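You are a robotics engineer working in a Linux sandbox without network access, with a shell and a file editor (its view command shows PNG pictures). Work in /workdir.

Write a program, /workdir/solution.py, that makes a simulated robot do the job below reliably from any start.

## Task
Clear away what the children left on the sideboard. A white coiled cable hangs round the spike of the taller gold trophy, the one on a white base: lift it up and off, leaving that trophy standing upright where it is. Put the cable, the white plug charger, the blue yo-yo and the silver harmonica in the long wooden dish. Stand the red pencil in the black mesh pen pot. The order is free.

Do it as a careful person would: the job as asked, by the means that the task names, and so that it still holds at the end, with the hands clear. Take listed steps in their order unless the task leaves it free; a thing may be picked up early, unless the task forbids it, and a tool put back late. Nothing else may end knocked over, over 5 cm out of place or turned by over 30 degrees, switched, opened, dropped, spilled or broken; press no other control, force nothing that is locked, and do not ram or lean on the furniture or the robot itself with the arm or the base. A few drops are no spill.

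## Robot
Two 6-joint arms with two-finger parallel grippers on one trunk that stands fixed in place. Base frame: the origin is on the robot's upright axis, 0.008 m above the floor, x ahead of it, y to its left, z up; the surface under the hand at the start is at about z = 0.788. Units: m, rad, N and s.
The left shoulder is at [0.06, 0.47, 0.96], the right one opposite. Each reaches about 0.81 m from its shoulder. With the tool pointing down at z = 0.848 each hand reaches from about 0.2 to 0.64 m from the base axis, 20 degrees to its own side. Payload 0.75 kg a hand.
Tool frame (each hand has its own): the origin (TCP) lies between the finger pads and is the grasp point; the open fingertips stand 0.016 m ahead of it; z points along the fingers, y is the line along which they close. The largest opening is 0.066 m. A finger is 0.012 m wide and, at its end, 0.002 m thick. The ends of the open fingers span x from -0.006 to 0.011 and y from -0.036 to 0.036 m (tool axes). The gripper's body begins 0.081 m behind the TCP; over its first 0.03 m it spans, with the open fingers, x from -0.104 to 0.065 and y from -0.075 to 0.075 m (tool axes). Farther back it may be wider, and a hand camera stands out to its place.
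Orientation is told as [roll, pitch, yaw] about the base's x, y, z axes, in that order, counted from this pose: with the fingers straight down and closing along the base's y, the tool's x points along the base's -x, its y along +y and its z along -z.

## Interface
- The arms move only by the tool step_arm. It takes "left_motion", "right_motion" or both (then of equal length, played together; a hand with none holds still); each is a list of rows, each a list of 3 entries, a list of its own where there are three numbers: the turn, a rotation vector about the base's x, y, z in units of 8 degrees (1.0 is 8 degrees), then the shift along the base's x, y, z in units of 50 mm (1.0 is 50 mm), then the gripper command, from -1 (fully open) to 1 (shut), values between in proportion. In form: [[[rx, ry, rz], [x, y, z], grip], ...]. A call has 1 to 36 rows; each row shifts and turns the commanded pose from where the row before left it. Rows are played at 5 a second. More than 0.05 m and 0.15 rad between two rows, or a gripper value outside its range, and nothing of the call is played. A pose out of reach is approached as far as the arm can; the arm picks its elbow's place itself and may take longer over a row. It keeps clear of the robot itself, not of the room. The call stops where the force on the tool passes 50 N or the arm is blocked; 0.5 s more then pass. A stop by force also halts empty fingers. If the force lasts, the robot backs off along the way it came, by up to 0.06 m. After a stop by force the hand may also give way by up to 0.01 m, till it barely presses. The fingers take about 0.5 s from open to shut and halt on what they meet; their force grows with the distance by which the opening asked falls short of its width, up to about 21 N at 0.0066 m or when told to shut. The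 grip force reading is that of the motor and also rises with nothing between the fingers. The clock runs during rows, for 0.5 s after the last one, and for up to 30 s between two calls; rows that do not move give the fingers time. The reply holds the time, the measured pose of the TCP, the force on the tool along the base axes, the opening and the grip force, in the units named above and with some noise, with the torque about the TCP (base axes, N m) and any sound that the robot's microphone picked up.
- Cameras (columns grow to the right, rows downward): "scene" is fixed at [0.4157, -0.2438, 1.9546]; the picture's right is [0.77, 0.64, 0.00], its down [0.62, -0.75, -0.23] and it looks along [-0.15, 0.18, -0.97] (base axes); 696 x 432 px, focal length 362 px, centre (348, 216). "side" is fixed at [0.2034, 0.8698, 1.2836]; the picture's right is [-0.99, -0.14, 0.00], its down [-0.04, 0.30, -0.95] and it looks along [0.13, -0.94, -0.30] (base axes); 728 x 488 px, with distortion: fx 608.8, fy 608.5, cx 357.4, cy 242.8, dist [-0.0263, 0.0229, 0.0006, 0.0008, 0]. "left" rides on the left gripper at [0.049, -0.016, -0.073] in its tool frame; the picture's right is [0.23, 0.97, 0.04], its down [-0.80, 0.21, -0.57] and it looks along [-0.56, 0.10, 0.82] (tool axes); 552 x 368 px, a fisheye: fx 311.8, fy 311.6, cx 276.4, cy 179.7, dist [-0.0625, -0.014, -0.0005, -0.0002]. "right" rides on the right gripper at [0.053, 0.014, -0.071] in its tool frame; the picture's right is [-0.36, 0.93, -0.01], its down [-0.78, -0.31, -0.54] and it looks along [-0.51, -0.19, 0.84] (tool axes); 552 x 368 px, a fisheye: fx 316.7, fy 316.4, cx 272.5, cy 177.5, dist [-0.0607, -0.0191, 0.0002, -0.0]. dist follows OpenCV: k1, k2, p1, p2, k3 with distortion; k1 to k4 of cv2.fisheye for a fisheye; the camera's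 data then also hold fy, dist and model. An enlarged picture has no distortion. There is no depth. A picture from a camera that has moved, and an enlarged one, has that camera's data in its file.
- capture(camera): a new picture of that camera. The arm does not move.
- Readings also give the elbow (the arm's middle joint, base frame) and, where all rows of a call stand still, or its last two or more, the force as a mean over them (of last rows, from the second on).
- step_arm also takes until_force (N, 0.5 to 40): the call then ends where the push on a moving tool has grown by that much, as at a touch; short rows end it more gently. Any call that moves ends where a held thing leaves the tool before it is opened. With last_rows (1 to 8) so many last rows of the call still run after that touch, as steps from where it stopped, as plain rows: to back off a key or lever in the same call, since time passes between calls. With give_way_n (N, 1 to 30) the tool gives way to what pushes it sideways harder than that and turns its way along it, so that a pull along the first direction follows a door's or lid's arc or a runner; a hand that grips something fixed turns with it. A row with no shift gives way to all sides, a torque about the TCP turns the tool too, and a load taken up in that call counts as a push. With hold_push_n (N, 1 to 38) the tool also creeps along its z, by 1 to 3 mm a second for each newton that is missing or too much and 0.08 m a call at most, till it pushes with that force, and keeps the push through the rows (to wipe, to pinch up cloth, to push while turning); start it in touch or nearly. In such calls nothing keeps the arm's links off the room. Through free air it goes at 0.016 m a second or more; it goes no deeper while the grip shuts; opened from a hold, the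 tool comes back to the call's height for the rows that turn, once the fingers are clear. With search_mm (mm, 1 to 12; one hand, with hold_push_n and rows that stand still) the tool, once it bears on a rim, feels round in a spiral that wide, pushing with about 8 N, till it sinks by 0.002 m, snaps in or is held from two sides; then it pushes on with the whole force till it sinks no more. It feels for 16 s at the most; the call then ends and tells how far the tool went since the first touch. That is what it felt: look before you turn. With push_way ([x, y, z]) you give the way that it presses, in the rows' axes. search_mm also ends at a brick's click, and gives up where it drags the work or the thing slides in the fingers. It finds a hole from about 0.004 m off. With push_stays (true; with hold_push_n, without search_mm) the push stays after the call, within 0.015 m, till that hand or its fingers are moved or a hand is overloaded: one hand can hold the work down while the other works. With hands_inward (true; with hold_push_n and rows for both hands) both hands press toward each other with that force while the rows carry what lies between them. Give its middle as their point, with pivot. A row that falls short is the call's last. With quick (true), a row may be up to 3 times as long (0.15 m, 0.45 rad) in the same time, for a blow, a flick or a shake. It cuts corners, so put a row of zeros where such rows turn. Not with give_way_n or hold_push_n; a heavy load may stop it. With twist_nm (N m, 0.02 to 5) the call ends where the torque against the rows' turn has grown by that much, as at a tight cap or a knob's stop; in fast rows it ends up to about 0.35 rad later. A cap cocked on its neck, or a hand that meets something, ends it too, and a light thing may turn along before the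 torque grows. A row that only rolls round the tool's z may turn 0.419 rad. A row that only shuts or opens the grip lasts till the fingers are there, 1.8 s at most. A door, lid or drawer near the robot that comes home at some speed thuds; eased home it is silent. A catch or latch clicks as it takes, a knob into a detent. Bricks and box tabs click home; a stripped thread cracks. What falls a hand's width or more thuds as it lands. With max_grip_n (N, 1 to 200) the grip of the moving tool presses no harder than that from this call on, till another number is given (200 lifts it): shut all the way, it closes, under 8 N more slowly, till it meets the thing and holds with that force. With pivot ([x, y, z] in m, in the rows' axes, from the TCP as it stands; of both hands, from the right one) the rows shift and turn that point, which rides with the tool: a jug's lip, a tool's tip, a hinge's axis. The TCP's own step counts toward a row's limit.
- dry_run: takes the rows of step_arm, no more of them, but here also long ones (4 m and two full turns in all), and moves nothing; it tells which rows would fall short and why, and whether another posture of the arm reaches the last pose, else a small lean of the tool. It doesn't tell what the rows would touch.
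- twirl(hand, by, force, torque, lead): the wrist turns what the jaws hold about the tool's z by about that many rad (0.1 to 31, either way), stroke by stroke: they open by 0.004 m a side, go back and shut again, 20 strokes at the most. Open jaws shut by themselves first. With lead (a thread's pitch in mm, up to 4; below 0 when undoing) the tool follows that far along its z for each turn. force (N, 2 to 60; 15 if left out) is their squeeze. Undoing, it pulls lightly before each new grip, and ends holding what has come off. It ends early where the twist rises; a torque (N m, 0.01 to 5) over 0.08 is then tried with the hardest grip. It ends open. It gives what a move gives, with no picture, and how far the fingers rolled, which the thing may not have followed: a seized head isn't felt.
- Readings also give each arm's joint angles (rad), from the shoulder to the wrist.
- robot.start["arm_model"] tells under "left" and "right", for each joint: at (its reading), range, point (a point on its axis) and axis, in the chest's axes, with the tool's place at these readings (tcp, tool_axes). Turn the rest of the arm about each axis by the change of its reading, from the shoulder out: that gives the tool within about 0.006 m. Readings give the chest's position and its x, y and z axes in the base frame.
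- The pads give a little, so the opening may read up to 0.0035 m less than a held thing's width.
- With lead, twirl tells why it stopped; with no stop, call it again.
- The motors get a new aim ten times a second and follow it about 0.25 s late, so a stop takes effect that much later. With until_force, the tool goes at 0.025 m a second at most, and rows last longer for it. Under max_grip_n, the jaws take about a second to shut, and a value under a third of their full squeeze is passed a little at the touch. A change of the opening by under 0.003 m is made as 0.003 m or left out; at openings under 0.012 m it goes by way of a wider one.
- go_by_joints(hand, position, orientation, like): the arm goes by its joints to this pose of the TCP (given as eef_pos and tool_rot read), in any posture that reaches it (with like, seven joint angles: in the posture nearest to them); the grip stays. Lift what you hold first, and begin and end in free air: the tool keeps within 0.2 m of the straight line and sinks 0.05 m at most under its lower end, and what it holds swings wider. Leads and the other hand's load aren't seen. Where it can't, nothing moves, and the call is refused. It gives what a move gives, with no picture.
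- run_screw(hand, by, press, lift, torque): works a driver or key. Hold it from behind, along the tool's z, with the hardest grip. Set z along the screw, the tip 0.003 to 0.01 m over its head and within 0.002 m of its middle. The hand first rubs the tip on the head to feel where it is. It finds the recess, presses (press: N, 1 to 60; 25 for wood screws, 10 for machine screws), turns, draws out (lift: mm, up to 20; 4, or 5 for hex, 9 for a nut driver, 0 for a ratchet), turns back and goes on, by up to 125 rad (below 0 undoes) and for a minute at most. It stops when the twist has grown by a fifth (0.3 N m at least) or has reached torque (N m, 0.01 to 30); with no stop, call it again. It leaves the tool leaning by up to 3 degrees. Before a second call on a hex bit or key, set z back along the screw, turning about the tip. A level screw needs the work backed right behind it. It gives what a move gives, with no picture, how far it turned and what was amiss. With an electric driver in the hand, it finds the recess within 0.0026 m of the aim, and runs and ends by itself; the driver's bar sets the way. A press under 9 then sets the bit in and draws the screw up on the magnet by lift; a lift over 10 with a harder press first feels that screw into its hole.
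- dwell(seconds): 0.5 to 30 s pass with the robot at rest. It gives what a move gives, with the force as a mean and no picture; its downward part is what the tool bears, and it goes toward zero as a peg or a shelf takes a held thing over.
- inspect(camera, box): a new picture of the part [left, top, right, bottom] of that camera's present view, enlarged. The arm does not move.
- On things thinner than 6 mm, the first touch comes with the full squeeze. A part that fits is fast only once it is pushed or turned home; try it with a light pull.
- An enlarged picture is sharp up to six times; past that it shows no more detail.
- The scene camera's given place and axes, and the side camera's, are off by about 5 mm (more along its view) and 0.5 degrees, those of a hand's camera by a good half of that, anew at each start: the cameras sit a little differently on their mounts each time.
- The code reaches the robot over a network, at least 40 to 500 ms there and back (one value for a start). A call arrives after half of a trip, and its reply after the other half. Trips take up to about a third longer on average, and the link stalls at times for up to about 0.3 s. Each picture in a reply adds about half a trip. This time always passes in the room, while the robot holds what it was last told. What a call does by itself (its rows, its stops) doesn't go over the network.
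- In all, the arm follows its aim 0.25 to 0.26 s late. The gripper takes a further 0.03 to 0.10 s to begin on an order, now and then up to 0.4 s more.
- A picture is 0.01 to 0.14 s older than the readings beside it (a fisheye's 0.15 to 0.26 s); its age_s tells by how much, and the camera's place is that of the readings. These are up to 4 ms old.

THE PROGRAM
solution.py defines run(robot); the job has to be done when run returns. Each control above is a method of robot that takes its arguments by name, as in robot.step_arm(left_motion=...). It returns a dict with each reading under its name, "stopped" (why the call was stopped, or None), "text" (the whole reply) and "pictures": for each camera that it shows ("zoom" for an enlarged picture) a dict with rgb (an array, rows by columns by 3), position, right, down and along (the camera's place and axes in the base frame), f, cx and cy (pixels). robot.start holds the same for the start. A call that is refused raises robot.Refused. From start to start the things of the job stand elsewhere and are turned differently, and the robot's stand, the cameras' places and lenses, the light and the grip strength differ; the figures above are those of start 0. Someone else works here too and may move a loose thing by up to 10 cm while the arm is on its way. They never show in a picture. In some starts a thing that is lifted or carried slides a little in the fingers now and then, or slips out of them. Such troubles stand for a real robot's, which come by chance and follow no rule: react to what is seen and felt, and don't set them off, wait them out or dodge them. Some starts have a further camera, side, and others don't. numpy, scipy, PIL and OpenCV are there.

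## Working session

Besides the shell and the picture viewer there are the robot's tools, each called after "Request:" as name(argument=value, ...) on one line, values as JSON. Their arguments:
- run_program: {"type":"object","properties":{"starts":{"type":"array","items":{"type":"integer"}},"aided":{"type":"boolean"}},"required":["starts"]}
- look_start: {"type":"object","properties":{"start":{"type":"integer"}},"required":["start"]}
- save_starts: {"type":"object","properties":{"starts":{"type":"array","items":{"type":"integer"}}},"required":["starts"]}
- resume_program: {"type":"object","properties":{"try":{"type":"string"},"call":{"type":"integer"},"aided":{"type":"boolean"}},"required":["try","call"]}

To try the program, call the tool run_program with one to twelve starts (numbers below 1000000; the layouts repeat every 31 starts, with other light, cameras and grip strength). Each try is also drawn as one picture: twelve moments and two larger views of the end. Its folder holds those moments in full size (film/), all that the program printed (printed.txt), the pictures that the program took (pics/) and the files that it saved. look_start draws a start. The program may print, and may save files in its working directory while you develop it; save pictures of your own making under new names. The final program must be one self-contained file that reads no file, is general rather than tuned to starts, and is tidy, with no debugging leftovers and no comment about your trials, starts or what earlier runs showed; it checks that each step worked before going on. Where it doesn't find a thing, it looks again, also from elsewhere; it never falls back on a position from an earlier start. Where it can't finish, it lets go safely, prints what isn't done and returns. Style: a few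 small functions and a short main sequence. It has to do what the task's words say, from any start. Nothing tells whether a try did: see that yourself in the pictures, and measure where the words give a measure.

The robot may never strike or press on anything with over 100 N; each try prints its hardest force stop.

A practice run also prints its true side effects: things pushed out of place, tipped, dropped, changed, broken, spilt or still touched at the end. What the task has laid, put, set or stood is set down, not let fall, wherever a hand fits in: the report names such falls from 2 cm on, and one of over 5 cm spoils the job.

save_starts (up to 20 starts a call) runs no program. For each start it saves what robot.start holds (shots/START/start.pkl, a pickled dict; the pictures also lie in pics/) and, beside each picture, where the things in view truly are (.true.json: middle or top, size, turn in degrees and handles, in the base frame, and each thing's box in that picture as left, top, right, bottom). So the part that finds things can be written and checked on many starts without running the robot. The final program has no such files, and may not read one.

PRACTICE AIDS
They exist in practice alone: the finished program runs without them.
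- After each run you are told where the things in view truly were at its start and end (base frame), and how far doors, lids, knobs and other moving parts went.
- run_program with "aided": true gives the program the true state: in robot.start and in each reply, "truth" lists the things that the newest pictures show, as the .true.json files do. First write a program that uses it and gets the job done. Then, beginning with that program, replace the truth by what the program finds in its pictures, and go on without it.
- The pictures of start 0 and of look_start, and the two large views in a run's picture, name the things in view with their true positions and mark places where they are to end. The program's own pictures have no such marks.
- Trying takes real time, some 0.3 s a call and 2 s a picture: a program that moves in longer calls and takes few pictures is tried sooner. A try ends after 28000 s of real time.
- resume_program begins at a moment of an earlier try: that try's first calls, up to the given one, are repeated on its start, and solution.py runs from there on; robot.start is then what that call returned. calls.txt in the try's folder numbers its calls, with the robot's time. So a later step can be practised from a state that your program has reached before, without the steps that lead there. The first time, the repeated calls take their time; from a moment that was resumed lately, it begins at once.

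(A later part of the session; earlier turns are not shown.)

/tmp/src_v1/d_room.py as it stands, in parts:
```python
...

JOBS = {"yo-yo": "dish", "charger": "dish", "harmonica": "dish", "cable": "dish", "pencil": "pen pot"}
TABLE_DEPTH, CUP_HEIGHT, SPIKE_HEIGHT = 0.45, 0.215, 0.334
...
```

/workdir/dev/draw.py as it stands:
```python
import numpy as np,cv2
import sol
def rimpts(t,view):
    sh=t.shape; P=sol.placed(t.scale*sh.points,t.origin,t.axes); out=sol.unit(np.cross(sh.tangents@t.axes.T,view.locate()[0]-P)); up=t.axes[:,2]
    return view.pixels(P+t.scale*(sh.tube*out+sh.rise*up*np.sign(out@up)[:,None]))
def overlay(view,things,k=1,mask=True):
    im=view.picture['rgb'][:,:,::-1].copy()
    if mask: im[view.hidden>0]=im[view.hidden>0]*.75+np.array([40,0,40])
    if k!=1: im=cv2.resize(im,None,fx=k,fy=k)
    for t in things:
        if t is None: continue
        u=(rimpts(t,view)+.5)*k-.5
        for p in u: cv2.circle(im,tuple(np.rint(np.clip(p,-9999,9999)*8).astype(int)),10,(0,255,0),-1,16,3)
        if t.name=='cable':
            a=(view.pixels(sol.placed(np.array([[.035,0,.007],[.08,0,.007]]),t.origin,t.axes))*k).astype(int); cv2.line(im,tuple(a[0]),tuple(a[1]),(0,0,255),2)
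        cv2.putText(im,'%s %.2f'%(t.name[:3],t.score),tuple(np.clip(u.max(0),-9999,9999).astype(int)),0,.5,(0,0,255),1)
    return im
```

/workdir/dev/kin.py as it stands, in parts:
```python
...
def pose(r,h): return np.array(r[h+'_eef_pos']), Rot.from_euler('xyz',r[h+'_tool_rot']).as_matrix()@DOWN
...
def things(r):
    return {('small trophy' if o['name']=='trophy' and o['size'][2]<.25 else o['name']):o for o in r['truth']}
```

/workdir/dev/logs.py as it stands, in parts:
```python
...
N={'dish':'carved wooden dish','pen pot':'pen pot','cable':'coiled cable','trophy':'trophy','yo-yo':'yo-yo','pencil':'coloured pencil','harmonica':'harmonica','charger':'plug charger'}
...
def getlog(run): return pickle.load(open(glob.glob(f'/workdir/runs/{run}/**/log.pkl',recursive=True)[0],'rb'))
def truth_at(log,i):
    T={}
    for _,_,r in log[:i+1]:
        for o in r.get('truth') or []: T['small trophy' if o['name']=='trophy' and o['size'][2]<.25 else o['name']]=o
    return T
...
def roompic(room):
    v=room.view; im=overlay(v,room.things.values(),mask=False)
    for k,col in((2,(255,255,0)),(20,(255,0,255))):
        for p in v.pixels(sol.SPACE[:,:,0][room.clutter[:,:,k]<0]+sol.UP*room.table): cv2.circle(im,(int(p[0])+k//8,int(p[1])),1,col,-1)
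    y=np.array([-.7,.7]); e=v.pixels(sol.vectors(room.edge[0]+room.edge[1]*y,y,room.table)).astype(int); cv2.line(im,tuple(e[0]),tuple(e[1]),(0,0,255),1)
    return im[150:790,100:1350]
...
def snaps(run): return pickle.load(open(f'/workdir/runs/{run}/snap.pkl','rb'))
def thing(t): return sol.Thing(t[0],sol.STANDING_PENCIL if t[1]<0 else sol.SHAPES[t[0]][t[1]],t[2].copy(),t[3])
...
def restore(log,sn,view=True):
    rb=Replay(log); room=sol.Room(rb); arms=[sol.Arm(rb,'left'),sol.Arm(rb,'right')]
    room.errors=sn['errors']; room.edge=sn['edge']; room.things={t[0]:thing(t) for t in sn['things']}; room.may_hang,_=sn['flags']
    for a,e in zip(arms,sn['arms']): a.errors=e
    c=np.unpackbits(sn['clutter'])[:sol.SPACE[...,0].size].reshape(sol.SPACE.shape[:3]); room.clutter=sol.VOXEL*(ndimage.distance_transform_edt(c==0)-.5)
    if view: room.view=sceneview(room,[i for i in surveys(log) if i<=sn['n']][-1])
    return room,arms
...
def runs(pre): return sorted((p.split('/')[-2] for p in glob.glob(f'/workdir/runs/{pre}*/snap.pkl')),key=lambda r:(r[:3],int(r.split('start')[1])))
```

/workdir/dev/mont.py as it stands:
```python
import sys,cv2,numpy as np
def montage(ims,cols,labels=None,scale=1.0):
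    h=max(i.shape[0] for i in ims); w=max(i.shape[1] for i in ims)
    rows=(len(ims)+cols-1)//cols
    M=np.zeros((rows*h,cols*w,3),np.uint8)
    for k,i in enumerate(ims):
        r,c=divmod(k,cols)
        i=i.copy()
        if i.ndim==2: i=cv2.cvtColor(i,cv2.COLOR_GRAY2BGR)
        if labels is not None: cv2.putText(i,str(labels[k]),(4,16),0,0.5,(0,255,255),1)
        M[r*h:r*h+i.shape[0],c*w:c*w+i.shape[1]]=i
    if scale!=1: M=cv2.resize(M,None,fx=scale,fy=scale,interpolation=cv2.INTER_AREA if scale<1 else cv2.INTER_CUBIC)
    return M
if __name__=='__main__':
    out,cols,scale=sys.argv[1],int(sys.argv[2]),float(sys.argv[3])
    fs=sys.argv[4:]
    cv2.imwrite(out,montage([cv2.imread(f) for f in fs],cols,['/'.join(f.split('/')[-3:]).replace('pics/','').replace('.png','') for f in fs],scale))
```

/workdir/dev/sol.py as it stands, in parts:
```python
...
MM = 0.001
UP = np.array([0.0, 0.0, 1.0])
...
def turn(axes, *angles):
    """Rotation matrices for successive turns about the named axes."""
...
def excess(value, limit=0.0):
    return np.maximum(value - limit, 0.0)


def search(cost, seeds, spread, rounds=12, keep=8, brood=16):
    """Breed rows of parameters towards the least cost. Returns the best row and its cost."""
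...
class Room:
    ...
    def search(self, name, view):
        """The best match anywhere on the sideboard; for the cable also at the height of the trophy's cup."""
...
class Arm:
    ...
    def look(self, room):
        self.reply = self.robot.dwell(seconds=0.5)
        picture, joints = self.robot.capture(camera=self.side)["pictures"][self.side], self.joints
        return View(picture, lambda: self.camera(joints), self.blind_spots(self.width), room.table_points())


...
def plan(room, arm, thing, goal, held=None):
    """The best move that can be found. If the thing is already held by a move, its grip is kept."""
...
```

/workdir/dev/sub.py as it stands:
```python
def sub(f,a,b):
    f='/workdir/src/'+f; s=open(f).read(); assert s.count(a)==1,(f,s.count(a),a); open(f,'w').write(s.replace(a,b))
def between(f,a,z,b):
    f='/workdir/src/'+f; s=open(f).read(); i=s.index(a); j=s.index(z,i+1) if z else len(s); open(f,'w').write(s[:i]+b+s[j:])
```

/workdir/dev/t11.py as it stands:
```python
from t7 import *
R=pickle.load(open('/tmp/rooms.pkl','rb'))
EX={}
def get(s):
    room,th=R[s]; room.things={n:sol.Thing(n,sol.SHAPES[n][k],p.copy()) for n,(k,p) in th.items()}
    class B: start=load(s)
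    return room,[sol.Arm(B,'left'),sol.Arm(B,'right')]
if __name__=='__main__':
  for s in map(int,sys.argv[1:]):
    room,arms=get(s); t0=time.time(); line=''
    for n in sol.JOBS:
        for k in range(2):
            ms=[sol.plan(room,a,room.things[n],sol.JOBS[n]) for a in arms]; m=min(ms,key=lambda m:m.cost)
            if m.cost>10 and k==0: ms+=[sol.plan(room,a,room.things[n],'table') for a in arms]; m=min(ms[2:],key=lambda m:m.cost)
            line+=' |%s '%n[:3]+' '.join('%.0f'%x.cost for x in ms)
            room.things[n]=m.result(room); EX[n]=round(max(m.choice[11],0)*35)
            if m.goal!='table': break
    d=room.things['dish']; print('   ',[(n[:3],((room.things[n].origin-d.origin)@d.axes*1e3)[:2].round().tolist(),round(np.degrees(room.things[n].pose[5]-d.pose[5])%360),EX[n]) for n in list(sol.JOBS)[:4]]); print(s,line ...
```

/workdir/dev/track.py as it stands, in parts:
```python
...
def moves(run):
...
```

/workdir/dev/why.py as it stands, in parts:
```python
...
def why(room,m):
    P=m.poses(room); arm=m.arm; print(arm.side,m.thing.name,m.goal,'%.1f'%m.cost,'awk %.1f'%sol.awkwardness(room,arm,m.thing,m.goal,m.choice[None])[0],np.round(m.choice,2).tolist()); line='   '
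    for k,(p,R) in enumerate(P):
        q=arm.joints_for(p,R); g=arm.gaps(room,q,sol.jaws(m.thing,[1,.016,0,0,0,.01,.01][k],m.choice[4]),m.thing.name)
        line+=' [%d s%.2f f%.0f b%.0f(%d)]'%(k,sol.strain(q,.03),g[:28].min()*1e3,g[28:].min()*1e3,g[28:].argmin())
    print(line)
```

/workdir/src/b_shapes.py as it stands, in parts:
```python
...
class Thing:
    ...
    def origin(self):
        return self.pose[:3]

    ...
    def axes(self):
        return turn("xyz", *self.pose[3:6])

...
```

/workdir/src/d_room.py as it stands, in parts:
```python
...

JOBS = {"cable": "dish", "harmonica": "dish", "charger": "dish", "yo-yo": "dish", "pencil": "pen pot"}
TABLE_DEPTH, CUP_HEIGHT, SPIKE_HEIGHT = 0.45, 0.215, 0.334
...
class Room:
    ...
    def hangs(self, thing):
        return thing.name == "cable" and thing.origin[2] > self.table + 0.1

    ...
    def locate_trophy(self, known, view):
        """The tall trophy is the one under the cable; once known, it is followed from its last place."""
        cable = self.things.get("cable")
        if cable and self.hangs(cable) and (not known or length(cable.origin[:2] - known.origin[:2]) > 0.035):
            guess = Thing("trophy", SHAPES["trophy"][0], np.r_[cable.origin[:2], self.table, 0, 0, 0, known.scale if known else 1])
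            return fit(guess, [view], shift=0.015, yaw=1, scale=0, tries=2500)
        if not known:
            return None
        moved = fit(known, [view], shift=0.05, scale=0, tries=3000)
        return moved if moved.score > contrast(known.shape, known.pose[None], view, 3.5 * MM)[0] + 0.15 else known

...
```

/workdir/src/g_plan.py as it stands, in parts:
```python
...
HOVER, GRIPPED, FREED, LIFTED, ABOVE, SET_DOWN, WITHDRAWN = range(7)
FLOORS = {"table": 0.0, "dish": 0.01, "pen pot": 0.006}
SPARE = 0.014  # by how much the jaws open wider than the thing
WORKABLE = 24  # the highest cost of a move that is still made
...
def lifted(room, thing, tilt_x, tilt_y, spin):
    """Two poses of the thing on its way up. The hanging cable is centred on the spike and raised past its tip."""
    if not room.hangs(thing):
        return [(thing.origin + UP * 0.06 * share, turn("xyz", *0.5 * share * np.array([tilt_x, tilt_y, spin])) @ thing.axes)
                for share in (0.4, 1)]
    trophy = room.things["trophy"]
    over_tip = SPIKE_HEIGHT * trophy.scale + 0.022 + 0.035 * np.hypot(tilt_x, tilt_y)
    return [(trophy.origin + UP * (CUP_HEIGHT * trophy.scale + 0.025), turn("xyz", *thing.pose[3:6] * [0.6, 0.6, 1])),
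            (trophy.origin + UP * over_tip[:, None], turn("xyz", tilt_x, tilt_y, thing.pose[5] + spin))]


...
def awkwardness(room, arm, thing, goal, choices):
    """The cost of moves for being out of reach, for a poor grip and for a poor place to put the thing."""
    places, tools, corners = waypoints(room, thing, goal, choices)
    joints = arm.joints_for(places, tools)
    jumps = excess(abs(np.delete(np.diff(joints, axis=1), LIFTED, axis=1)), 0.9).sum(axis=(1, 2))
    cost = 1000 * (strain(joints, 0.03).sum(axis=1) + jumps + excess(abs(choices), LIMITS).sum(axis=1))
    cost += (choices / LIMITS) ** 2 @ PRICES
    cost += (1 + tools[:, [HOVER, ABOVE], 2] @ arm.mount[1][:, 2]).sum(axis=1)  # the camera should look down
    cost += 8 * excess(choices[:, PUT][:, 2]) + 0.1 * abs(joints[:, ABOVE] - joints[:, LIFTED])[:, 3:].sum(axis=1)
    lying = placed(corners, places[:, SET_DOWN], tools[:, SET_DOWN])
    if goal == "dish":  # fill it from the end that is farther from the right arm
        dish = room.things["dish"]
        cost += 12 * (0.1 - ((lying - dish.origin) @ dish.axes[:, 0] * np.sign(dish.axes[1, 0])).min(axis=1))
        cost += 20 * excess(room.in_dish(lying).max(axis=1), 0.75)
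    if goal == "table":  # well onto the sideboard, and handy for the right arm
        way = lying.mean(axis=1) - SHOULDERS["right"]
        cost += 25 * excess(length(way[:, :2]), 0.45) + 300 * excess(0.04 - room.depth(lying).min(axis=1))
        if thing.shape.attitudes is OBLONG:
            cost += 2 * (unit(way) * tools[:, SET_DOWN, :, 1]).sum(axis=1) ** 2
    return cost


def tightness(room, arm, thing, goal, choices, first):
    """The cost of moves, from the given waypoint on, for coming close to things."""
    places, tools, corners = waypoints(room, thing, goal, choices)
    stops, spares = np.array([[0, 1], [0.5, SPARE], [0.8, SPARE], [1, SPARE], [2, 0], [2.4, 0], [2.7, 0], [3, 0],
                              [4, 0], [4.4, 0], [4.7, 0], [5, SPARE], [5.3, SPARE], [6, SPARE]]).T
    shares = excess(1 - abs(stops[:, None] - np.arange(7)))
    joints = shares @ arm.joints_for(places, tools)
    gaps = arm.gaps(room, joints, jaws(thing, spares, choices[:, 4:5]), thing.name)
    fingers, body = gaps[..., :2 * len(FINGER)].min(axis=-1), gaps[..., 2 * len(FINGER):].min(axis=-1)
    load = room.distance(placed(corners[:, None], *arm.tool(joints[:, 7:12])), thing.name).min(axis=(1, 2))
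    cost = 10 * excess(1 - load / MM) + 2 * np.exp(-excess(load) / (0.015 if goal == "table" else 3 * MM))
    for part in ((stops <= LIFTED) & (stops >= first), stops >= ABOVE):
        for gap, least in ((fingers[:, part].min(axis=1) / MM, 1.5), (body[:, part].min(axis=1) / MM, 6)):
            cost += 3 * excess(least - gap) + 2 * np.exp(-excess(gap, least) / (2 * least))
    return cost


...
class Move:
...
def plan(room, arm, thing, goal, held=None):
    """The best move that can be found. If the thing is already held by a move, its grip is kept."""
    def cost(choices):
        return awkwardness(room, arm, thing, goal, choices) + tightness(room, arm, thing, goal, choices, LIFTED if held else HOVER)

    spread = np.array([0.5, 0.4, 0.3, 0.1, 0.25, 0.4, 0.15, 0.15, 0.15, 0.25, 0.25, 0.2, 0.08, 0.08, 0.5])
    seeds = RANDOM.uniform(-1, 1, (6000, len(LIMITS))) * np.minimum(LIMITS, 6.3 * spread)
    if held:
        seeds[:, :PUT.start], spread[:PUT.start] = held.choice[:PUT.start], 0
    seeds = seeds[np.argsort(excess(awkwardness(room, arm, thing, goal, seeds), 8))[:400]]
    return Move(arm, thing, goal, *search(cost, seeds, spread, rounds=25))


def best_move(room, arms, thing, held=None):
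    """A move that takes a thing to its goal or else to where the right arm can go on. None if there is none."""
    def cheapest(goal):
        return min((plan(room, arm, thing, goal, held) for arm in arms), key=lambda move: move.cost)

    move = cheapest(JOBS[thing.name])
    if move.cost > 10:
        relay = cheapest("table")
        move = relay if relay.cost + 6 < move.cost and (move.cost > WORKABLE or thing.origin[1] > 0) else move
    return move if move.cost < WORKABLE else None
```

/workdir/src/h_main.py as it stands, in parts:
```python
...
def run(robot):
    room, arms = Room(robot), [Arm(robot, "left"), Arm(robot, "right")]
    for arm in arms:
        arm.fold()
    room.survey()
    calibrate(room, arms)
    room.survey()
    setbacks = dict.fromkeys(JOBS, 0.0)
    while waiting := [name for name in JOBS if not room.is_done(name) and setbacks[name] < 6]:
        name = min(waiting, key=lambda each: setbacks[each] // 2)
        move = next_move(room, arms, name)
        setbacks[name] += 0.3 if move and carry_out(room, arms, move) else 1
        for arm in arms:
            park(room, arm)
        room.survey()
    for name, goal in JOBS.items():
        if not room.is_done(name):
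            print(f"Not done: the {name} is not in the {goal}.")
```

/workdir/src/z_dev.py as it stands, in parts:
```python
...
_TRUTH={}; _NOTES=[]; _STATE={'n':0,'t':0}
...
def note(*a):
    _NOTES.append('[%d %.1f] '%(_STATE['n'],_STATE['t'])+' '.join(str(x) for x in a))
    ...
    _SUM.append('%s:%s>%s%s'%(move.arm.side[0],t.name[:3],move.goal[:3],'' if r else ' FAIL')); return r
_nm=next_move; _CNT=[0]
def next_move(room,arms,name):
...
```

View /workdir/view/m1.png

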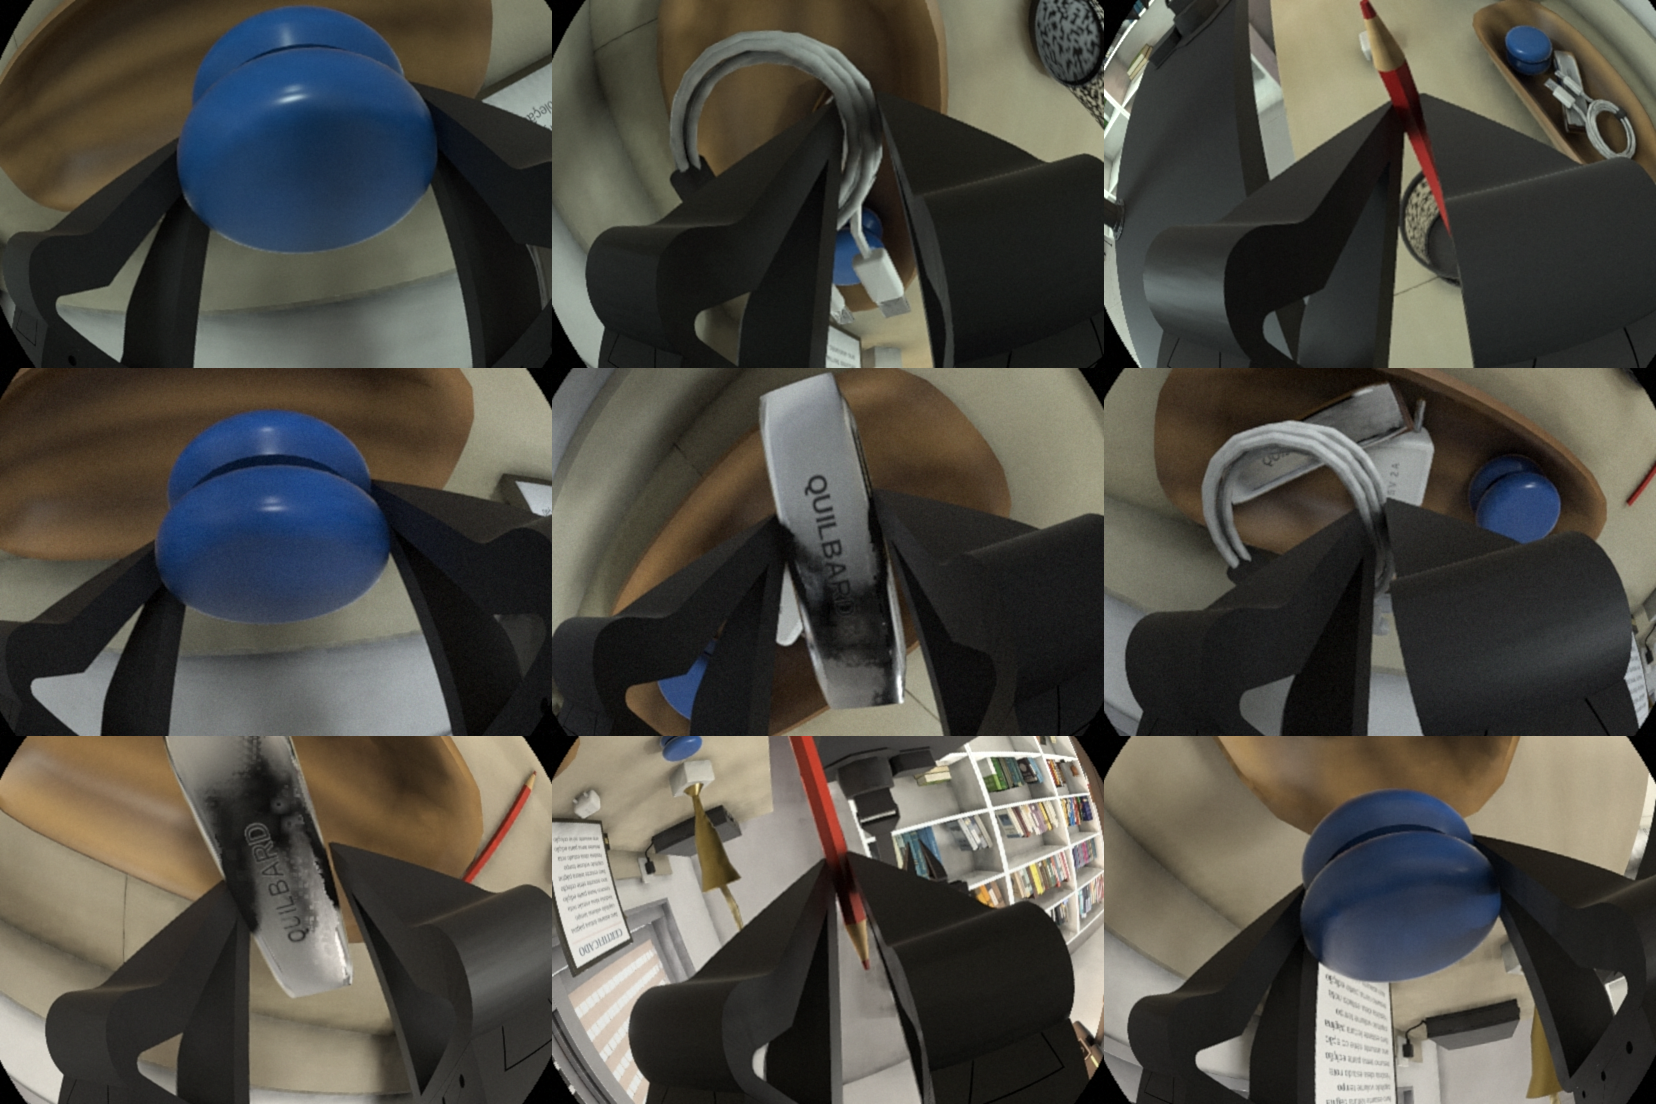

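```bash
cd /workdir/dev && cat > indish.py <<'E'
from logs import *
for run in [r for p in sys.argv[1:] for r in runs(p)]:
    log=getlog(run); T=truth_at(log,len(log)); SN=snaps(run); room,_=restore(log,SN[-1],False); d=T[N['dish']]; A=room.things['dish'].axes; z=d['foot_top_z'][0]
    line='%-8s dish %s sc %.2f'%(run[4:],(np.array(d['size'])*1e3).round(),room.things['dish'].scale)
    for n in list(sol.JOBS)[:4]:
        o=T[N[n]]; line+=' |%s %s z %.0f %s'%(n[:3],((np.array(o['centre'])-d['centre'])@A*1e3)[:2].round(),(o['centre'][2]-z)*1e3,((np.array(o.get('foot_top_z',[]))-z)*1e3).round())
    print(line)
E
python3 indish.py 008; python3 - <<'E'
import sys; sys.path.insert(0,'/workdir/dev')
from logs import *
log=getlog('008_start9'); T=truth_at(log,len(log))
for k,o in T.items(): print(o)
E
```

```text
start0   dish [277. 126.  44.] sc 0.93 |cab [-10. -17.] z 27 [] |har [45. -7.] z 20 [ 9. 31.] |cha [-50.   2.] z 26 [12. 41.] |yo- [149. 244.] z 18 [ 0. 35.]
start1   dish [304. 138.  48.] sc 1.02 |cab [473. 324.] z 203 [176. 231.] |har [-54.   7.] z 19 [ 9. 30.] |cha [16. 10.] z 22 [ 9. 35.] |yo- [72.  3.] z 26 [ 9. 43.]
start2   dish [285. 129.  45.] sc 0.96 |cab [-51.   7.] z 31 [ 4. 59.] |har [3. 3.] z 19 [ 8. 29.] |cha [-49. -17.] z 44 [21. 67.] |yo- [63. 11.] z 28 [ 8. 47.]
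start3   dish [310. 141.  49.] sc 1.04 |cab [-38.   1.] z 24 [] |har [43.  2.] z 20 [10. 30.] |cha [104.  10.] z 44 [ 7. 80.] |yo- [66. 25.] z 37 [ 1. 73.]
start6   dish [290. 132.  46.] sc 0.97 |cab [457. 149.] z 217 [] |har [-83. 154.] z 10 [ 0. 20.] |cha [4. 3.] z 21 [ 8. 34.] |yo- [-61.   1.] z 25 [ 8. 42.]
start9   dish [293. 133.  47.] sc 0.98 |cab [-51.  13.] z 44 [] |har [-56.   7.] z 27 [ 8. 46.] |cha [-4.  1.] z 20 [ 8. 33.] |yo- [68. 11.] z 27 [ 8. 45.]
{'name': 'coiled cable', 'centre': [0.671, -0.296, 0.835], 'corners': [[0.699, -0.261, 0.844], [0.669, -0.247, 0.844], [0.635, -0.314, 0.831], [0.686, -0.337, 0.832]], 'top_z': 0.85}
{'name': 'carved wooden dish', 'centre': [0.674, -0.243, 0.814], 'size': [0.293, 0.133, 0.047], 'yaw': -79.0, 'tilt': 0, 'foot_top_z': [0.791, 0.837]}
{'name': 'plug charger', 'centre': [0.674, -0.247, 0.811], 'size': [0.066, 0.039, 0.024], 'yaw': -158.0, 'tilt': 0, 'foot_top_z': [0.799, 0.824]}
{'name': 'yo-yo', 'centre': [0.65, -0.178, 0.818], 'size': [0.058, 0.058, 0.037], 'yaw': 132.0, 'tilt': 0, 'foot_top_z': [0.799, 0.836]}
{'name': 'harmonica', 'centre': [0.678, -0.299, 0.818], 'size': [0.104, 0.029, 0.02], 'yaw': 141.0, 'tilt': 20, 'foot_top_z': [0.799, 0.837]}
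{'name': 'coloured pencil', 'centre': [0.468, -0.186, 0.858], 'size': [0.008, 0.007, 0.15], 'yaw': 176.0, 'tilt': 145, 'foot_top_z': [0.795, 0.922]}
{'name': 'pen pot', 'centre': [0.467, -0.176, 0.84], 'size': [0.08, 0.08, 0.098], 'yaw': -13.0, 'tilt': 0, 'foot_top_z': [0.791, 0.889]}
{'name': 'trophy', 'centre': [0.589, 0.286, 0.963], 'size': [0.072, 0.072, 0.345], 'yaw': -62.0, 'tilt': 0, 'foot_top_z': [0.791, 1.135]}
{'name': 'disc player eject button', 'centre': [0.372, 0.615, 0.821], 'handles': [[0.369, 0.614, 0.821]], 'moves': 'slides', 'axis': [0.99, 0.11, 0.0], 'now': -0.0, 'shut_open': [0.0, 0.003]}
{'name': 'disc player play button', 'centre': [0.382, 0.528, 0.821], 'handles': [[0.379, 0.528, 0.821]], 'moves': 'slides', 'axis': [0.99, 0.11, 0.0], 'now': -0.0, 'shut_open': [0.0, 0.003]}
{'name': 'disc tray', 'centre': [0.435, 0.721, 0.815], 'moves': 'slides', 'axis': [-0.99, -0.11, 0.0], 'now': 0.0, 'shut_open': [0.0, 0.148]}
{'name': 'disc player power button', 'centre': [0.386, 0.494, 0.821], 'handles': [[0.383, 0.493, 0.821]], 'moves': 'slides', 'axis': [0.99, 0.11, 0.0], 'now': -0.0, 'shut_open': [0.0, 0.003]}
{'name': 'disc player', 'centre': [0.48, 0.655, 0.819], 'size': [0.344, 0.22, 0.056], 'yaw': -83.0, 'tilt': 0, 'foot_top_z': [0.791, 0.847]}
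{'name': 'framed certificate', 'centre': [0.695, 0.1, 0.913], 'size': [0.185, 0.048, 0.245], 'yaw': -81.0, 'tilt': 0, 'foot_top_z': [0.791, 1.036]}
{'name': 'trophy', 'centre': [0.689, 0.267, 0.894], 'size': [0.072, 0.072, 0.206], 'yaw': -83.0, 'tilt': 0, 'foot_top_z': [0.791, 0.997]}
{'name': 'disc player cord', 'centre': [0.64, 0.576, 0.799], 'corners': [[0.675, 0.617, 0.813], [0.665, 0.619, 0.796], [0.608, 0.509, 0.811], [0.608, 0.509, 0.811]], 'top_z': 0.827}
{'name': 'disc player plug', 'centre': [0.683, 0.62, 0.857], 'size': [0.036, 0.04, 0.043], 'yaw': -83.0, 'tilt': 90, 'foot_top_z': [0.837, 0.877]}
{'name': 'sideboard second sliding door', 'centre': [0.356, -0.097, 0.427], 'handles': [[0.379, -0.386, 0.556]], 'moves': 'slides', 'axis': [-0.11, 0.99, 0.0], 'now': 0.0, 'shut_open': [0.0, 0.58]}
{'name': 'sliding window catch', 'centre': [0.782, 0.145, 1.423], 'handles': [[0.781, 0.135, 1.427]], 'moves': 'slides', 'axis': [0.0, 0.0, 1.0], 'now': 0.02, 'shut_open': [0.0, 0.02]}
```

```bash
cd /workdir/dev && cat > /tmp/e2.py <<'E'
import sys; sys.path.insert(0,'/workdir/dev')
from sub import *
sub('d_room.py','''{"cable": "dish", "harmonica": "dish", "charger": "dish", "yo-yo": "dish", "pencil": "pen pot"}''','''{"yo-yo": "dish", "charger": "dish", "harmonica": "dish", "cable": "dish", "pencil": "pen pot"}''')
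sub('d_room.py','''        return thing.name == "cable" and thing.origin[2] > self.table + 0.1''','''        return thing is not None and thing.name == "cable" and thing.origin[2] > self.table + 0.1''')
sub('d_room.py','if cable and self.hangs(cable) and','if self.hangs(cable) and')
between('g_plan.py','''    if goal == "dish":  # fill''','''        cost += 20 * excess(room.in_dish''','''    if goal == "dish":
        dish = room.things["dish"]
        leftward = (lying.mean(axis=1) - dish.origin) @ dish.axes[:, 0] * np.sign(dish.axes[1, 0])
        cost += 50 * abs(leftward - SLOTS[thing.name] * dish.scale)
''')
sub('g_plan.py','''SPARE = 0.014''','''SLOTS = {"yo-yo": 0.073, "charger": 0.015, "harmonica": -0.055, "cable": -0.045}  # places along the dish
SPARE = 0.014''')
sub('g_plan.py','''"dish": 0.01, "pen pot": 0.006}''','''"dish": 0.009, "pen pot": 0.005}''')
sub('g_plan.py','(0.015 if goal == "table" else 3 * MM)','(0.025 if goal == "table" else 3 * MM)')
between('g_plan.py','''    move = cheapest(JOBS''','''    return move if move.cost < WORKABLE''','''    moves = [cheapest(JOBS[thing.name])]
    # The cable goes into the dish last, on top of the rest, so from the trophy it is laid aside.
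    detour = -WORKABLE if room.hangs(thing) else 6 if thing.origin[1] > 0 else WORKABLE
    if moves[0].cost > detour + 4 or moves[0].cost > WORKABLE:
        moves.append(cheapest("table"))
''')
sub('g_plan.py','''    return move if move.cost < WORKABLE else None''','''    return min((move for move in moves if move.cost < WORKABLE),
               key=lambda move: move.cost + detour * (move.goal == "table"), default=None)''')
sub('h_main.py','key=lambda each: setbacks[each] // 2)','key=lambda each: (setbacks[each] // 2, not room.hangs(room.things.get(each))))')
E
python3 /tmp/e2.py && ./build.sh dev && sed -i "s/for n in sol.JOBS:/for n in ['cable',*sol.JOBS]:/; s/if m.cost>10 and k==0:/hang=room.hangs(room.things[n])\n            if (m.cost>10 or hang) and k==0:/; s/if m.goal!='table': break/if m.goal!='table' or hang: break/" t11.py && ./both.sh t11.py; cat why.py
```

```text
    [('yo-', [67.0, 0.0], 268, 0), ('cha', [8.0, -4.0], 174, 0), ('har', [-51.0, 3.0], 237, 0), ('cab', [-67.0, 10.0], 340, 10)]
0  |cab 55 2909 6 2955 |yo- 57 1 |cha 83 4 |har 170 2 |cab 94 5 |pen 1179 2 20s
    [('yo-', [72.0, 20.0], 243, 14), ('cha', [1.0, 1.0], 15, 0), ('har', [-59.0, 4.0], 42, 0), ('cab', [-76.0, -12.0], 355, 11)]
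1  |cab 21 6670 4 6631 |yo- 8 1543 |cha 11 85 3 90 |cha 13 1 |har 16 2 |cab 17 6 |pen 3 2 25s
    [('yo-', [62.0, -0.0], 99, 0), ('cha', [-1.0, 5.0], 43, 0), ('har', [-57.0, 4.0], 42, 0), ('cab', [-14.0, 9.0], 169, 15)]
2  |cab 30 2310 11 2215 |yo- 7 2 |cha 13 2 |har 18 3 |cab 16 6 |pen 5 2 21s
    [('yo-', [76.0, 3.0], 320, 0), ('cha', [2.0, -3.0], 297, 0), ('har', [-56.0, -0.0], 312, 0), ('cab', [-51.0, 6.0], 338, 14)]
3  |cab 12 345 12 257 |yo- 6 1 |cha 117 65 118 68 |cha 14 2 |har 16 1 |cab 15 9 |pen 3 3 26s
    [('yo-', [71.0, 9.0], 31, 6), ('cha', [3.0, 8.0], 298, 0), ('har', [-54.0, -6.0], 329, 0), ('cab', [-71.0, 7.0], 351, 9)]
6  |cab 12 8032 5 8003 |yo- 5 7 |cha 11 9 |har 253 2 |cab 15 5 |pen 1247 3 17s
    [('yo-', [73.0, -14.0], 256, 0), ('cha', [3.0, 4.0], 32, 0), ('har', [-56.0, -3.0], 135, 0), ('cab', [-71.0, 12.0], 339, 9)]
8  |cab 17 7 5 10 |yo- 5 2 |cha 18 10 10 15 |cha 13 1 |har 17 1 |cab 14 5 |pen 8 3 24s
    [('yo-', [73.0, 12.0], 201, 0), ('cha', [7.0, 12.0], 299, 0), ('har', [-56.0, 1.0], 28, 1), ('cab', [-16.0, 5.0], 164, 13)]
9  |cab 536 5668 9 5632 |yo- 493 2 |cha 518 259 6 275 |cha 620 2 |har 377 4 |cab 603 6 |pen 7 4 25s
    [('yo-', [61.0, -19.0], 267, 0), ('cha', [4.0, -5.0], 291, 0), ('har', [-59.0, -3.0], 69, 0), ('cab', [-21.0, 16.0], 173, 10)]
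11  |cab 21 4883 7 4654 |yo- 10 6 |cha 25 226 4 129 |cha 13 2 |har 18 2 |cab 44 7 |pen 3 5 25s
    [('yo-', [77.0, 13.0], 202, 0), ('cha', [14.0, -14.0], 92, 0), ('har', [-54.0, 14.0], 203, 0), ('cab', [-76.0, -1.0], 349, 11)]
13  |cab 1537 650 4 622 |yo- 955 4 |cha 905 2 |har 582 2 |cab 1473 6 |pen 1547 2 20s
    [('yo-', [78.0, -1.0], 75, 0), ('cha', [5.0, -10.0], 310, 0), ('har', [-58.0, 3.0], 54, 0), ('cab', [-75.0, -9.0], 20, 9)]
14  |cab 534 7943 5 8002 |yo- 226 311 4 219 |yo- 301 2 |cha 258 4 |har 2461 2 |cab 286 5 |pen 3581 2 22s
    [('yo-', [64.0, 7.0], 220, 0), ('cha', [-2.0, -8.0], 54, 0), ('har', [-58.0, -1.0], 42, 0), ('cab', [-15.0, 20.0], 177, 14)]
18  |cab 137 53 11 44 |yo- 56 3 |cha 70 3 |har 51 2 |cab 179 6 |pen 1231 2 18s
    [('yo-', [70.0, -3.0], 267, 0), ('cha', [9.0, -12.0], 131, 0), ('har', [-53.0, 1.0], 227, 0), ('cab', [-70.0, 10.0], 352, 10)]
28  |cab 18 58 8 24 |yo- 5 1 |cha 10 5 |har 36 1 |cab 16 5 |pen 2584 3 19s
import numpy as np, sol
def why(room,m):
    P=m.poses(room); arm=m.arm; print(arm.side,m.thing.name,m.goal,'%.1f'%m.cost,'awk %.1f'%sol.awkwardness(room,arm,m.thing,m.goal,m.choice[None])[0],np.round(m.choice,2).tolist()); line='   '
    for k,(p,R) in enumerate(P):
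        q=arm.joints_for(p,R); g=arm.gaps(room,q,sol.jaws(m.thing,[1,.016,0,0,0,.01,.01][k],m.choice[4]),m.thing.name)
        line+=' [%d s%.2f f%.0f b%.0f(%d)]'%(k,sol.strain(q,.03),g[:28].min()*1e3,g[28:].min()*1e3,g[28:].argmin())
    print(line)
```

```bash
cd /workdir/dev && cat > /tmp/w.py <<'E'
import sys; sys.path.insert(0,'/workdir/dev')
from t11 import *
from why import why
for s,n in((3,'charger'),(6,'charger'),(6,'yo-yo')):
    room,arms=get(s); del room.things['cable']
    print(s,{k:(t.origin[:2]*1e3).round().tolist()+[round(np.degrees(t.pose[5]))] for k,t in room.things.items()},room.edge)
    for a in arms:
        for k in range(2): why(room,sol.plan(room,a,room.things[n],'table' if s==3 else 'dish'))
import logs
log=logs.getlog('008_start3'); SN=logs.snaps('008_start3'); room,arms=logs.restore(log,SN[1]); cv2.imwrite('/workdir/view/m1.png',logs.roompic(room))
del room.things['cable']
for a in arms: why(room,sol.plan(room,a,room.things['charger'],'table'))
E
python3 /tmp/w.py; grep -E "plan.*charger|MOVE.*charger" ../runs/008_start3/notes.txt
```

```text
3 {'dish': [433.0, -216.0, 79], 'pen pot': [260.0, -149.0, -4], 'trophy': [394.0, 224.0, -51], 'yo-yo': [363.0, 91.0, 2], 'pencil': [434.0, -8.0, 176], 'harmonica': [295.0, -19.0, 85], 'charger': [551.0, 108.0, 276]} [0.2 0.1]
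left charger table 108.0 awk 12.5 [0.79, -0.4, 1.05, -0.18, 0.53, -0.18, -0.03, -0.15, -0.09, 0.27, 0.13, -0.74, -0.08, 0.15, 0.13]
    [0 s0.00 f20 b1(13)] [1 s0.00 f0 b-4(23)] [2 s0.00 f5 b-4(4)] [3 s0.00 f6 b-4(4)] [4 s0.00 f44 b39(15)] [5 s0.00 f13 b17(9)] [6 s0.00 f46 b41(25)]
left charger table 115.2 awk 11.8 [0.11, 0.7, 0.46, 0.3, 0.75, -0.22, 0.36, -0.17, 0.27, -0.34, -0.1, -0.9, -0.15, 0.21, -1.12]
    [0 s0.00 f19 b-5(22)] [1 s0.00 f5 b-10(21)] [2 s0.00 f4 b4(21)] [3 s0.00 f6 b14(4)] [4 s0.00 f31 b25(25)] [5 s0.00 f19 b26(5)] [6 s0.00 f51 b22(25)]
right charger table 70.2 awk 11.7 [-2.73, 0.83, 0.88, -0.15, -0.71, 0.66, -0.05, 0.01, -0.05, -0.28, -0.05, 0.22, -0.09, 0.08, -1.92]
    [0 s0.00 f28 b31(25)] [1 s0.00 f5 b12(15)] [2 s0.00 f3 b14(10)] [3 s0.00 f2 b15(10)] [4 s0.00 f32 b38(15)] [5 s0.00 f13 b16(15)] [6 s0.00 f47 b23(15)]
right charger table 65.3 awk 10.6 [-4.05, 0.82, 0.89, -0.14, -0.75, -0.18, 0.08, 0.01, 0.22, -0.67, 0.09, -0.75, -0.13, 0.16, -1.76]
    [0 s0.00 f30 b32(25)] [1 s0.00 f6 b10(15)] [2 s0.00 f4 b14(10)] [3 s0.00 f4 b9(0)] [4 s0.00 f38 b35(9)] [5 s0.00 f13 b29(15)] [6 s0.00 f43 b29(15)]
6 {'dish': [597.0, -94.0, 80], 'pen pot': [381.0, -319.0, -1], 'trophy': [559.0, 398.0, 99], 'yo-yo': [338.0, 229.0, -7], 'pencil': [457.0, 10.0, 178], 'harmonica': [423.0, -153.0, 48], 'charger': [552.0, 106.0, 70]} [0.3 0. ]
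left charger dish 8.6 awk 6.5 [0.7, 0.24, 0.83, -0.29, -0.33, -0.39, 0.05, 0.09, 0.02, 0.45, 0.39, -0.51, 0.14, -0.02, -0.27]
    [0 s0.00 f38 b41(25)] [1 s0.00 f7 b22(15)] [2 s0.00 f27 b39(15)] [3 s0.00 f51 b45(25)] [4 s0.00 f51 b23(4)] [5 s0.00 f5 b19(9)] [6 s0.00 f38 b29(25)]
left charger dish 8.2 awk 6.2 [-0.69, 0.34, 0.75, -0.21, -0.43, 0.65, 0.03, 0.06, -0.18, 0.12, 0.39, 0.17, -0.08, -0.08, -0.13]
    [0 s0.00 f38 b35(25)] [1 s0.00 f8 b29(5)] [2 s0.00 f28 b38(25)] [3 s0.00 f49 b32(25)] [4 s0.00 f58 b43(25)] [5 s0.00 f8 b11(9)] [6 s0.00 f36 b30(25)]
right charger dish 8.8 awk 6.1 [0.41, -0.57, 0.87, -0.3, -0.27, 0.64, 0.15, -0.27, -0.21, -0.02, -0.46, -0.55, -0.13, 0.11, 1.44]
    [0 s0.00 f35 b32(25)] [1 s0.00 f3 b15(15)] [2 s0.00 f25 b33(15)] [3 s0.00 f50 b40(25)] [4 s0.00 f45 b26(25)] [5 s0.00 f9 b20(9)] [6 s0.00 f48 b38(25)]
right charger dish 10.7 awk 8.3 [0.25, -0.35, 0.89, -0.3, -0.3, -0.75, 0.0, -0.17, 0.06, 0.12, 0.06, 0.3, 0.16, 0.06, 0.09]
    [0 s0.00 f35 b32(25)] [1 s0.00 f4 b14(15)] [2 s0.00 f26 b35(15)] [3 s0.00 f53 b41(25)] [4 s0.00 f68 b39(25)] [5 s0.00 f11 b21(15)] [6 s0.00 f46 b34(25)]
6 {'dish': [597.0, -94.0, 80], 'pen pot': [381.0, -319.0, -1], 'trophy': [559.0, 398.0, 99], 'yo-yo': [338.0, 229.0, -7], 'pencil': [457.0, 10.0, 178], 'harmonica': [423.0, -153.0, 48], 'charger': [552.0, 106.0, 70]} [0.3 0. ]
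left yo-yo dish 5.0 awk 4.1 [-2.71, 0.18, 0.63, 0.06, 0.05, 0.42, 0.03, -0.03, 0.21, 0.64, 0.27, 0.12, -0.13, -0.14, 2.29]
    [0 s0.00 f74 b59(25)] [1 s0.00 f19 b38(15)] [2 s0.00 f44 b59(25)] [3 s0.00 f80 b69(25)] [4 s0.00 f39 b32(4)] [5 s0.00 f6 b30(8)] [6 s0.00 f37 b30(25)]
left yo-yo dish 4.6 awk 3.4 [-0.26, -0.22, -0.53, -0.1, 0.04, 0.7, -0.23, -0.27, 0.28, 0.64, 0.09, 0.05, -0.2, -0.16, 2.88]
    [0 s0.00 f78 b49(25)] [1 s0.00 f22 b38(10)] [2 s0.00 f45 b57(25)] [3 s0.00 f80 b73(25)] [4 s0.00 f31 b26(5)] [5 s0.00 f5 b24(2)] [6 s0.00 f41 b30(25)]
right yo-yo dish 8.7 awk 7.2 [1.52, 0.25, 0.88, -0.22, -0.12, -0.55, 0.13, 0.07, 0.4, 0.62, -0.04, 0.38, -0.12, -0.01, -0.19]
    [0 s0.00 f65 b31(25)] [1 s0.00 f20 b18(15)] [2 s0.00 f45 b40(15)] [3 s0.00 f80 b43(25)] [4 s0.00 f41 b22(5)] [5 s0.00 f8 b24(5)] [6 s0.00 f44 b23(25)]
right yo-yo dish 6.2 awk 4.8 [1.09, 0.31, 0.85, 0.25, -0.03, -0.81, 0.01, -0.33, 0.2, 0.64, -0.07, 0.02, -0.1, 0.09, -0.67]
    [0 s0.00 f68 b31(25)] [1 s0.00 f22 b31(15)] [2 s0.00 f48 b39(24)] [3 s0.00 f75 b37(14)] [4 s0.00 f55 b32(10)] [5 s0.00 f22 b13(15)] [6 s0.00 f52 b20(25)]
left charger table 12.2 awk 9.2 [1.3, -0.06, -0.44, 0.29, -0.68, 0.06, 0.02, -0.27, 0.22, -0.54, -0.13, 0.18, -0.13, 0.21, -2.17]
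    [0 s0.00 f23 b26(25)] [1 s0.00 f11 b11(9)] [2 s0.00 f16 b14(9)] [3 s0.00 f13 b19(9)] [4 s0.00 f44 b32(10)] [5 s0.00 f15 b22(10)] [6 s0.00 f57 b42(10)]
right charger table 17.8 awk 14.8 [-2.89, 0.96, 0.9, -0.29, -0.6, -0.92, 0.16, 0.07, -0.08, -0.29, 0.11, 0.29, -0.14, 0.1, -1.12]
    [0 s0.00 f34 b31(25)] [1 s0.00 f11 b14(15)] [2 s0.00 f15 b15(0)] [3 s0.00 f15 b15(0)] [4 s0.00 f50 b48(15)] [5 s0.00 f30 b20(15)] [6 s0.00 f65 b46(9)]
[86 176.8] plan left charger dish 47.6 cpu 1.6
[86 176.8] plan right charger dish 12.1 cpu 1.5
[86 176.8] plan left charger table 45.7 cpu 1.6
[86 176.8] plan right charger table 17.4 cpu 1.6
[86 176.8] MOVE right charger dish 12.1 [3.49, 0.95, 0.95, -0.28, -0.45, 0.79, -0.03, -0.14, -0.13, 0.79, 0.29, 0.63, 0.08, 0.04, 2.78]
[254 428.6] plan left charger dish 9.7 cpu 1.6
[254 428.6] plan right charger dish 12.0 cpu 1.6
[254 428.6] plan left charger table 6.1 cpu 1.3
[254 428.6] plan right charger table 12.2 cpu 1.4
[254 428.6] MOVE left charger dish 9.7 [-2.33, -0.14, 0.74, -0.14, -0.33, 0.28, 0.25, -0.13, -0.3, 0.89, 0.13, 0.97, -0.05, 0.03, 3.06]
```

View /workdir/view/m1.png

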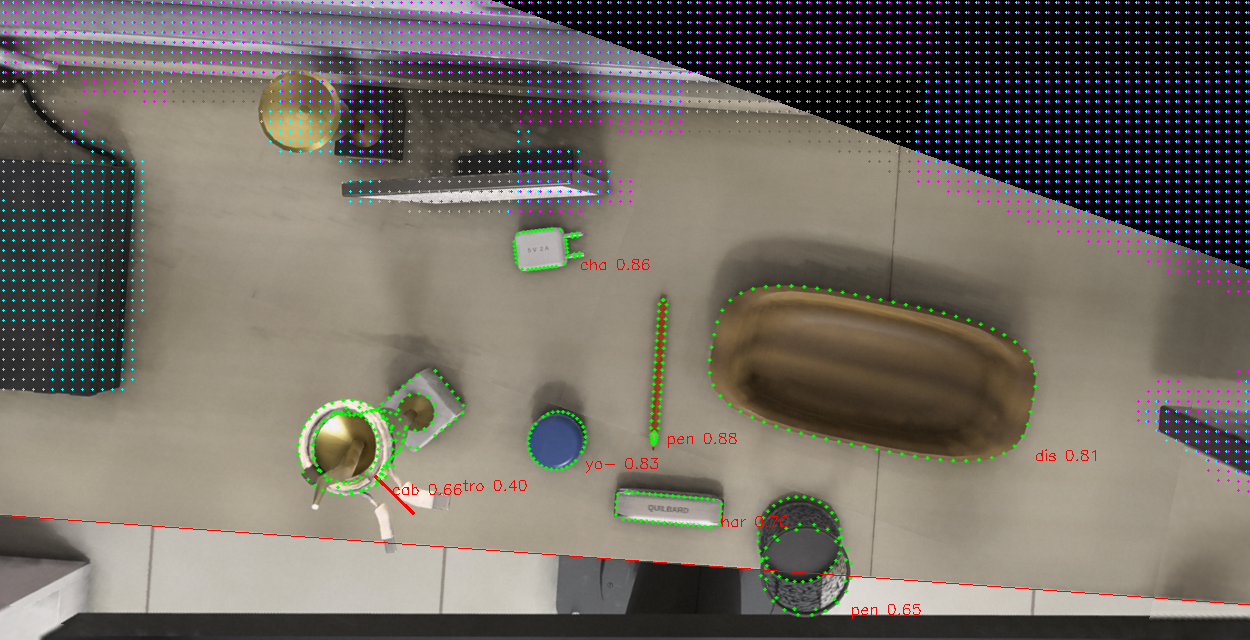

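```bash
cd /workdir/dev && cat > /tmp/e3.py <<'E'
import sys; sys.path.insert(0,'/workdir/dev')
from sub import *
between('g_plan.py','''        return [(thing.origin + UP * 0.06 * share''','''    trophy = room.things["trophy"]''','''        tilts = [turn("xyz", *share * np.array([tilt_x, tilt_y, spin])) for share in (0.25, 0.7)]
        return [(thing.origin + height * tilt @ UP, tilt @ thing.axes) for height, tilt in zip((0.024, 0.06), tilts)]
''')
sub('g_plan.py','*search(cost, seeds, spread, rounds=25))','*search(cost, seeds, spread, rounds=30, keep=16, brood=10))')
sub('z_dev.py','''_nm=next_move;''','''_pu=pick_up
def pick_up(room,move):
    r=_pu(room,move)
    if r and room.hangs(move.thing):
        move.arm.look(room); c=_TRUTH.get('coiled cable'); t=_TRUTH.get('trophy')
        if c and t: note('LIFTED centre over tip',(np.array(c['centre'])-[*t['centre'][:2],t['foot_top_z'][1]])*1e3)
    return r
_nm=next_move;''')
E
python3 /tmp/e3.py && ./build.sh dev && ./both.sh t11.py | grep -v '\[' && python3 smoke.py | head -14 | tail -4 | cut -c1-200
```

```text
0  |cab 27 2852 6 2849 |yo- 16 1 |cha 21 3 |har 166 3 |cab 52 6 |pen 949 2 26s
1  |cab 18 6671 5 6635 |yo- 8 1418 |cha 11 73 5 93 |cha 16 2 |har 15 1 |cab 17 6 |pen 3 3 32s
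2  |cab 22 2221 11 2223 |yo- 8 2 |cha 13 2 |har 17 3 |cab 19 5 |pen 5 2 28s
3  |cab 15 262 18 244 |yo- 5 2 |cha 52 17 70 16 |cha 69 2 |har 20 5 |cab 16 6 |pen 3 3 38s
6  |cab 12 8004 4 8043 |yo- 5 6 |cha 12 13 4 13 |cha 10 2 |har 250 1 |cab 12 6 |pen 1239 3 34s
8  |cab 16 8 13 10 |yo- 6 2 |cha 41 10 |har 16 4 |cab 12 5 |pen 9 3 29s
9  |cab 609 5660 9 5624 |yo- 551 2 |cha 524 247 5 250 |cha 503 2 |har 196 3 |cab 498 6 |pen 6 4 33s
11  |cab 20 4774 5 4732 |yo- 10 4 |cha 18 125 4 126 |cha 16 3 |har 20 2 |cab 63 7 |pen 2 5 33s
13  |cab 972 647 7 621 |yo- 836 4 |cha 686 2 |har 546 1 |cab 1185 6 |pen 1535 2 26s
14  |cab 436 7983 5 7983 |yo- 238 214 3 206 |yo- 197 1 |cha 355 3 |har 2143 2 |cab 271 5 |pen 3550 2 31s
18  |cab 233 41 8 50 |yo- 122 3 |cha 68 3 |har 65 3 |cab 45 6 |pen 1207 2 27s
28  |cab 14 9 7 21 |yo- 4 1 |cha 10 4 |har 17 1 |cab 71 5 |pen 2336 3 28s

l:cab>tab r:yo->dis l:yo->tab r:yo->dis
[11 0.0] SURVEY  |dish 0.89 5 0 |pen  0.57 8 0 |cabl 0.90 2 16 |trop 0.48 5 -3 |yo-y 0.91 5 -2 |penc 0.90 7 -1 |harm 0.92 5 -2 |char 0.87 6 -1
[18 0.0] SURVEY  |dish 0.89 5 0 |pen  0.57 8 1 |cabl 0.89 2 16 |trop 0.48 5 -3 |yo-y 0.91 5 -2 |penc 0.90 7 -1 |harm 0.91 5 -2 |char 0.87 6 -1
```

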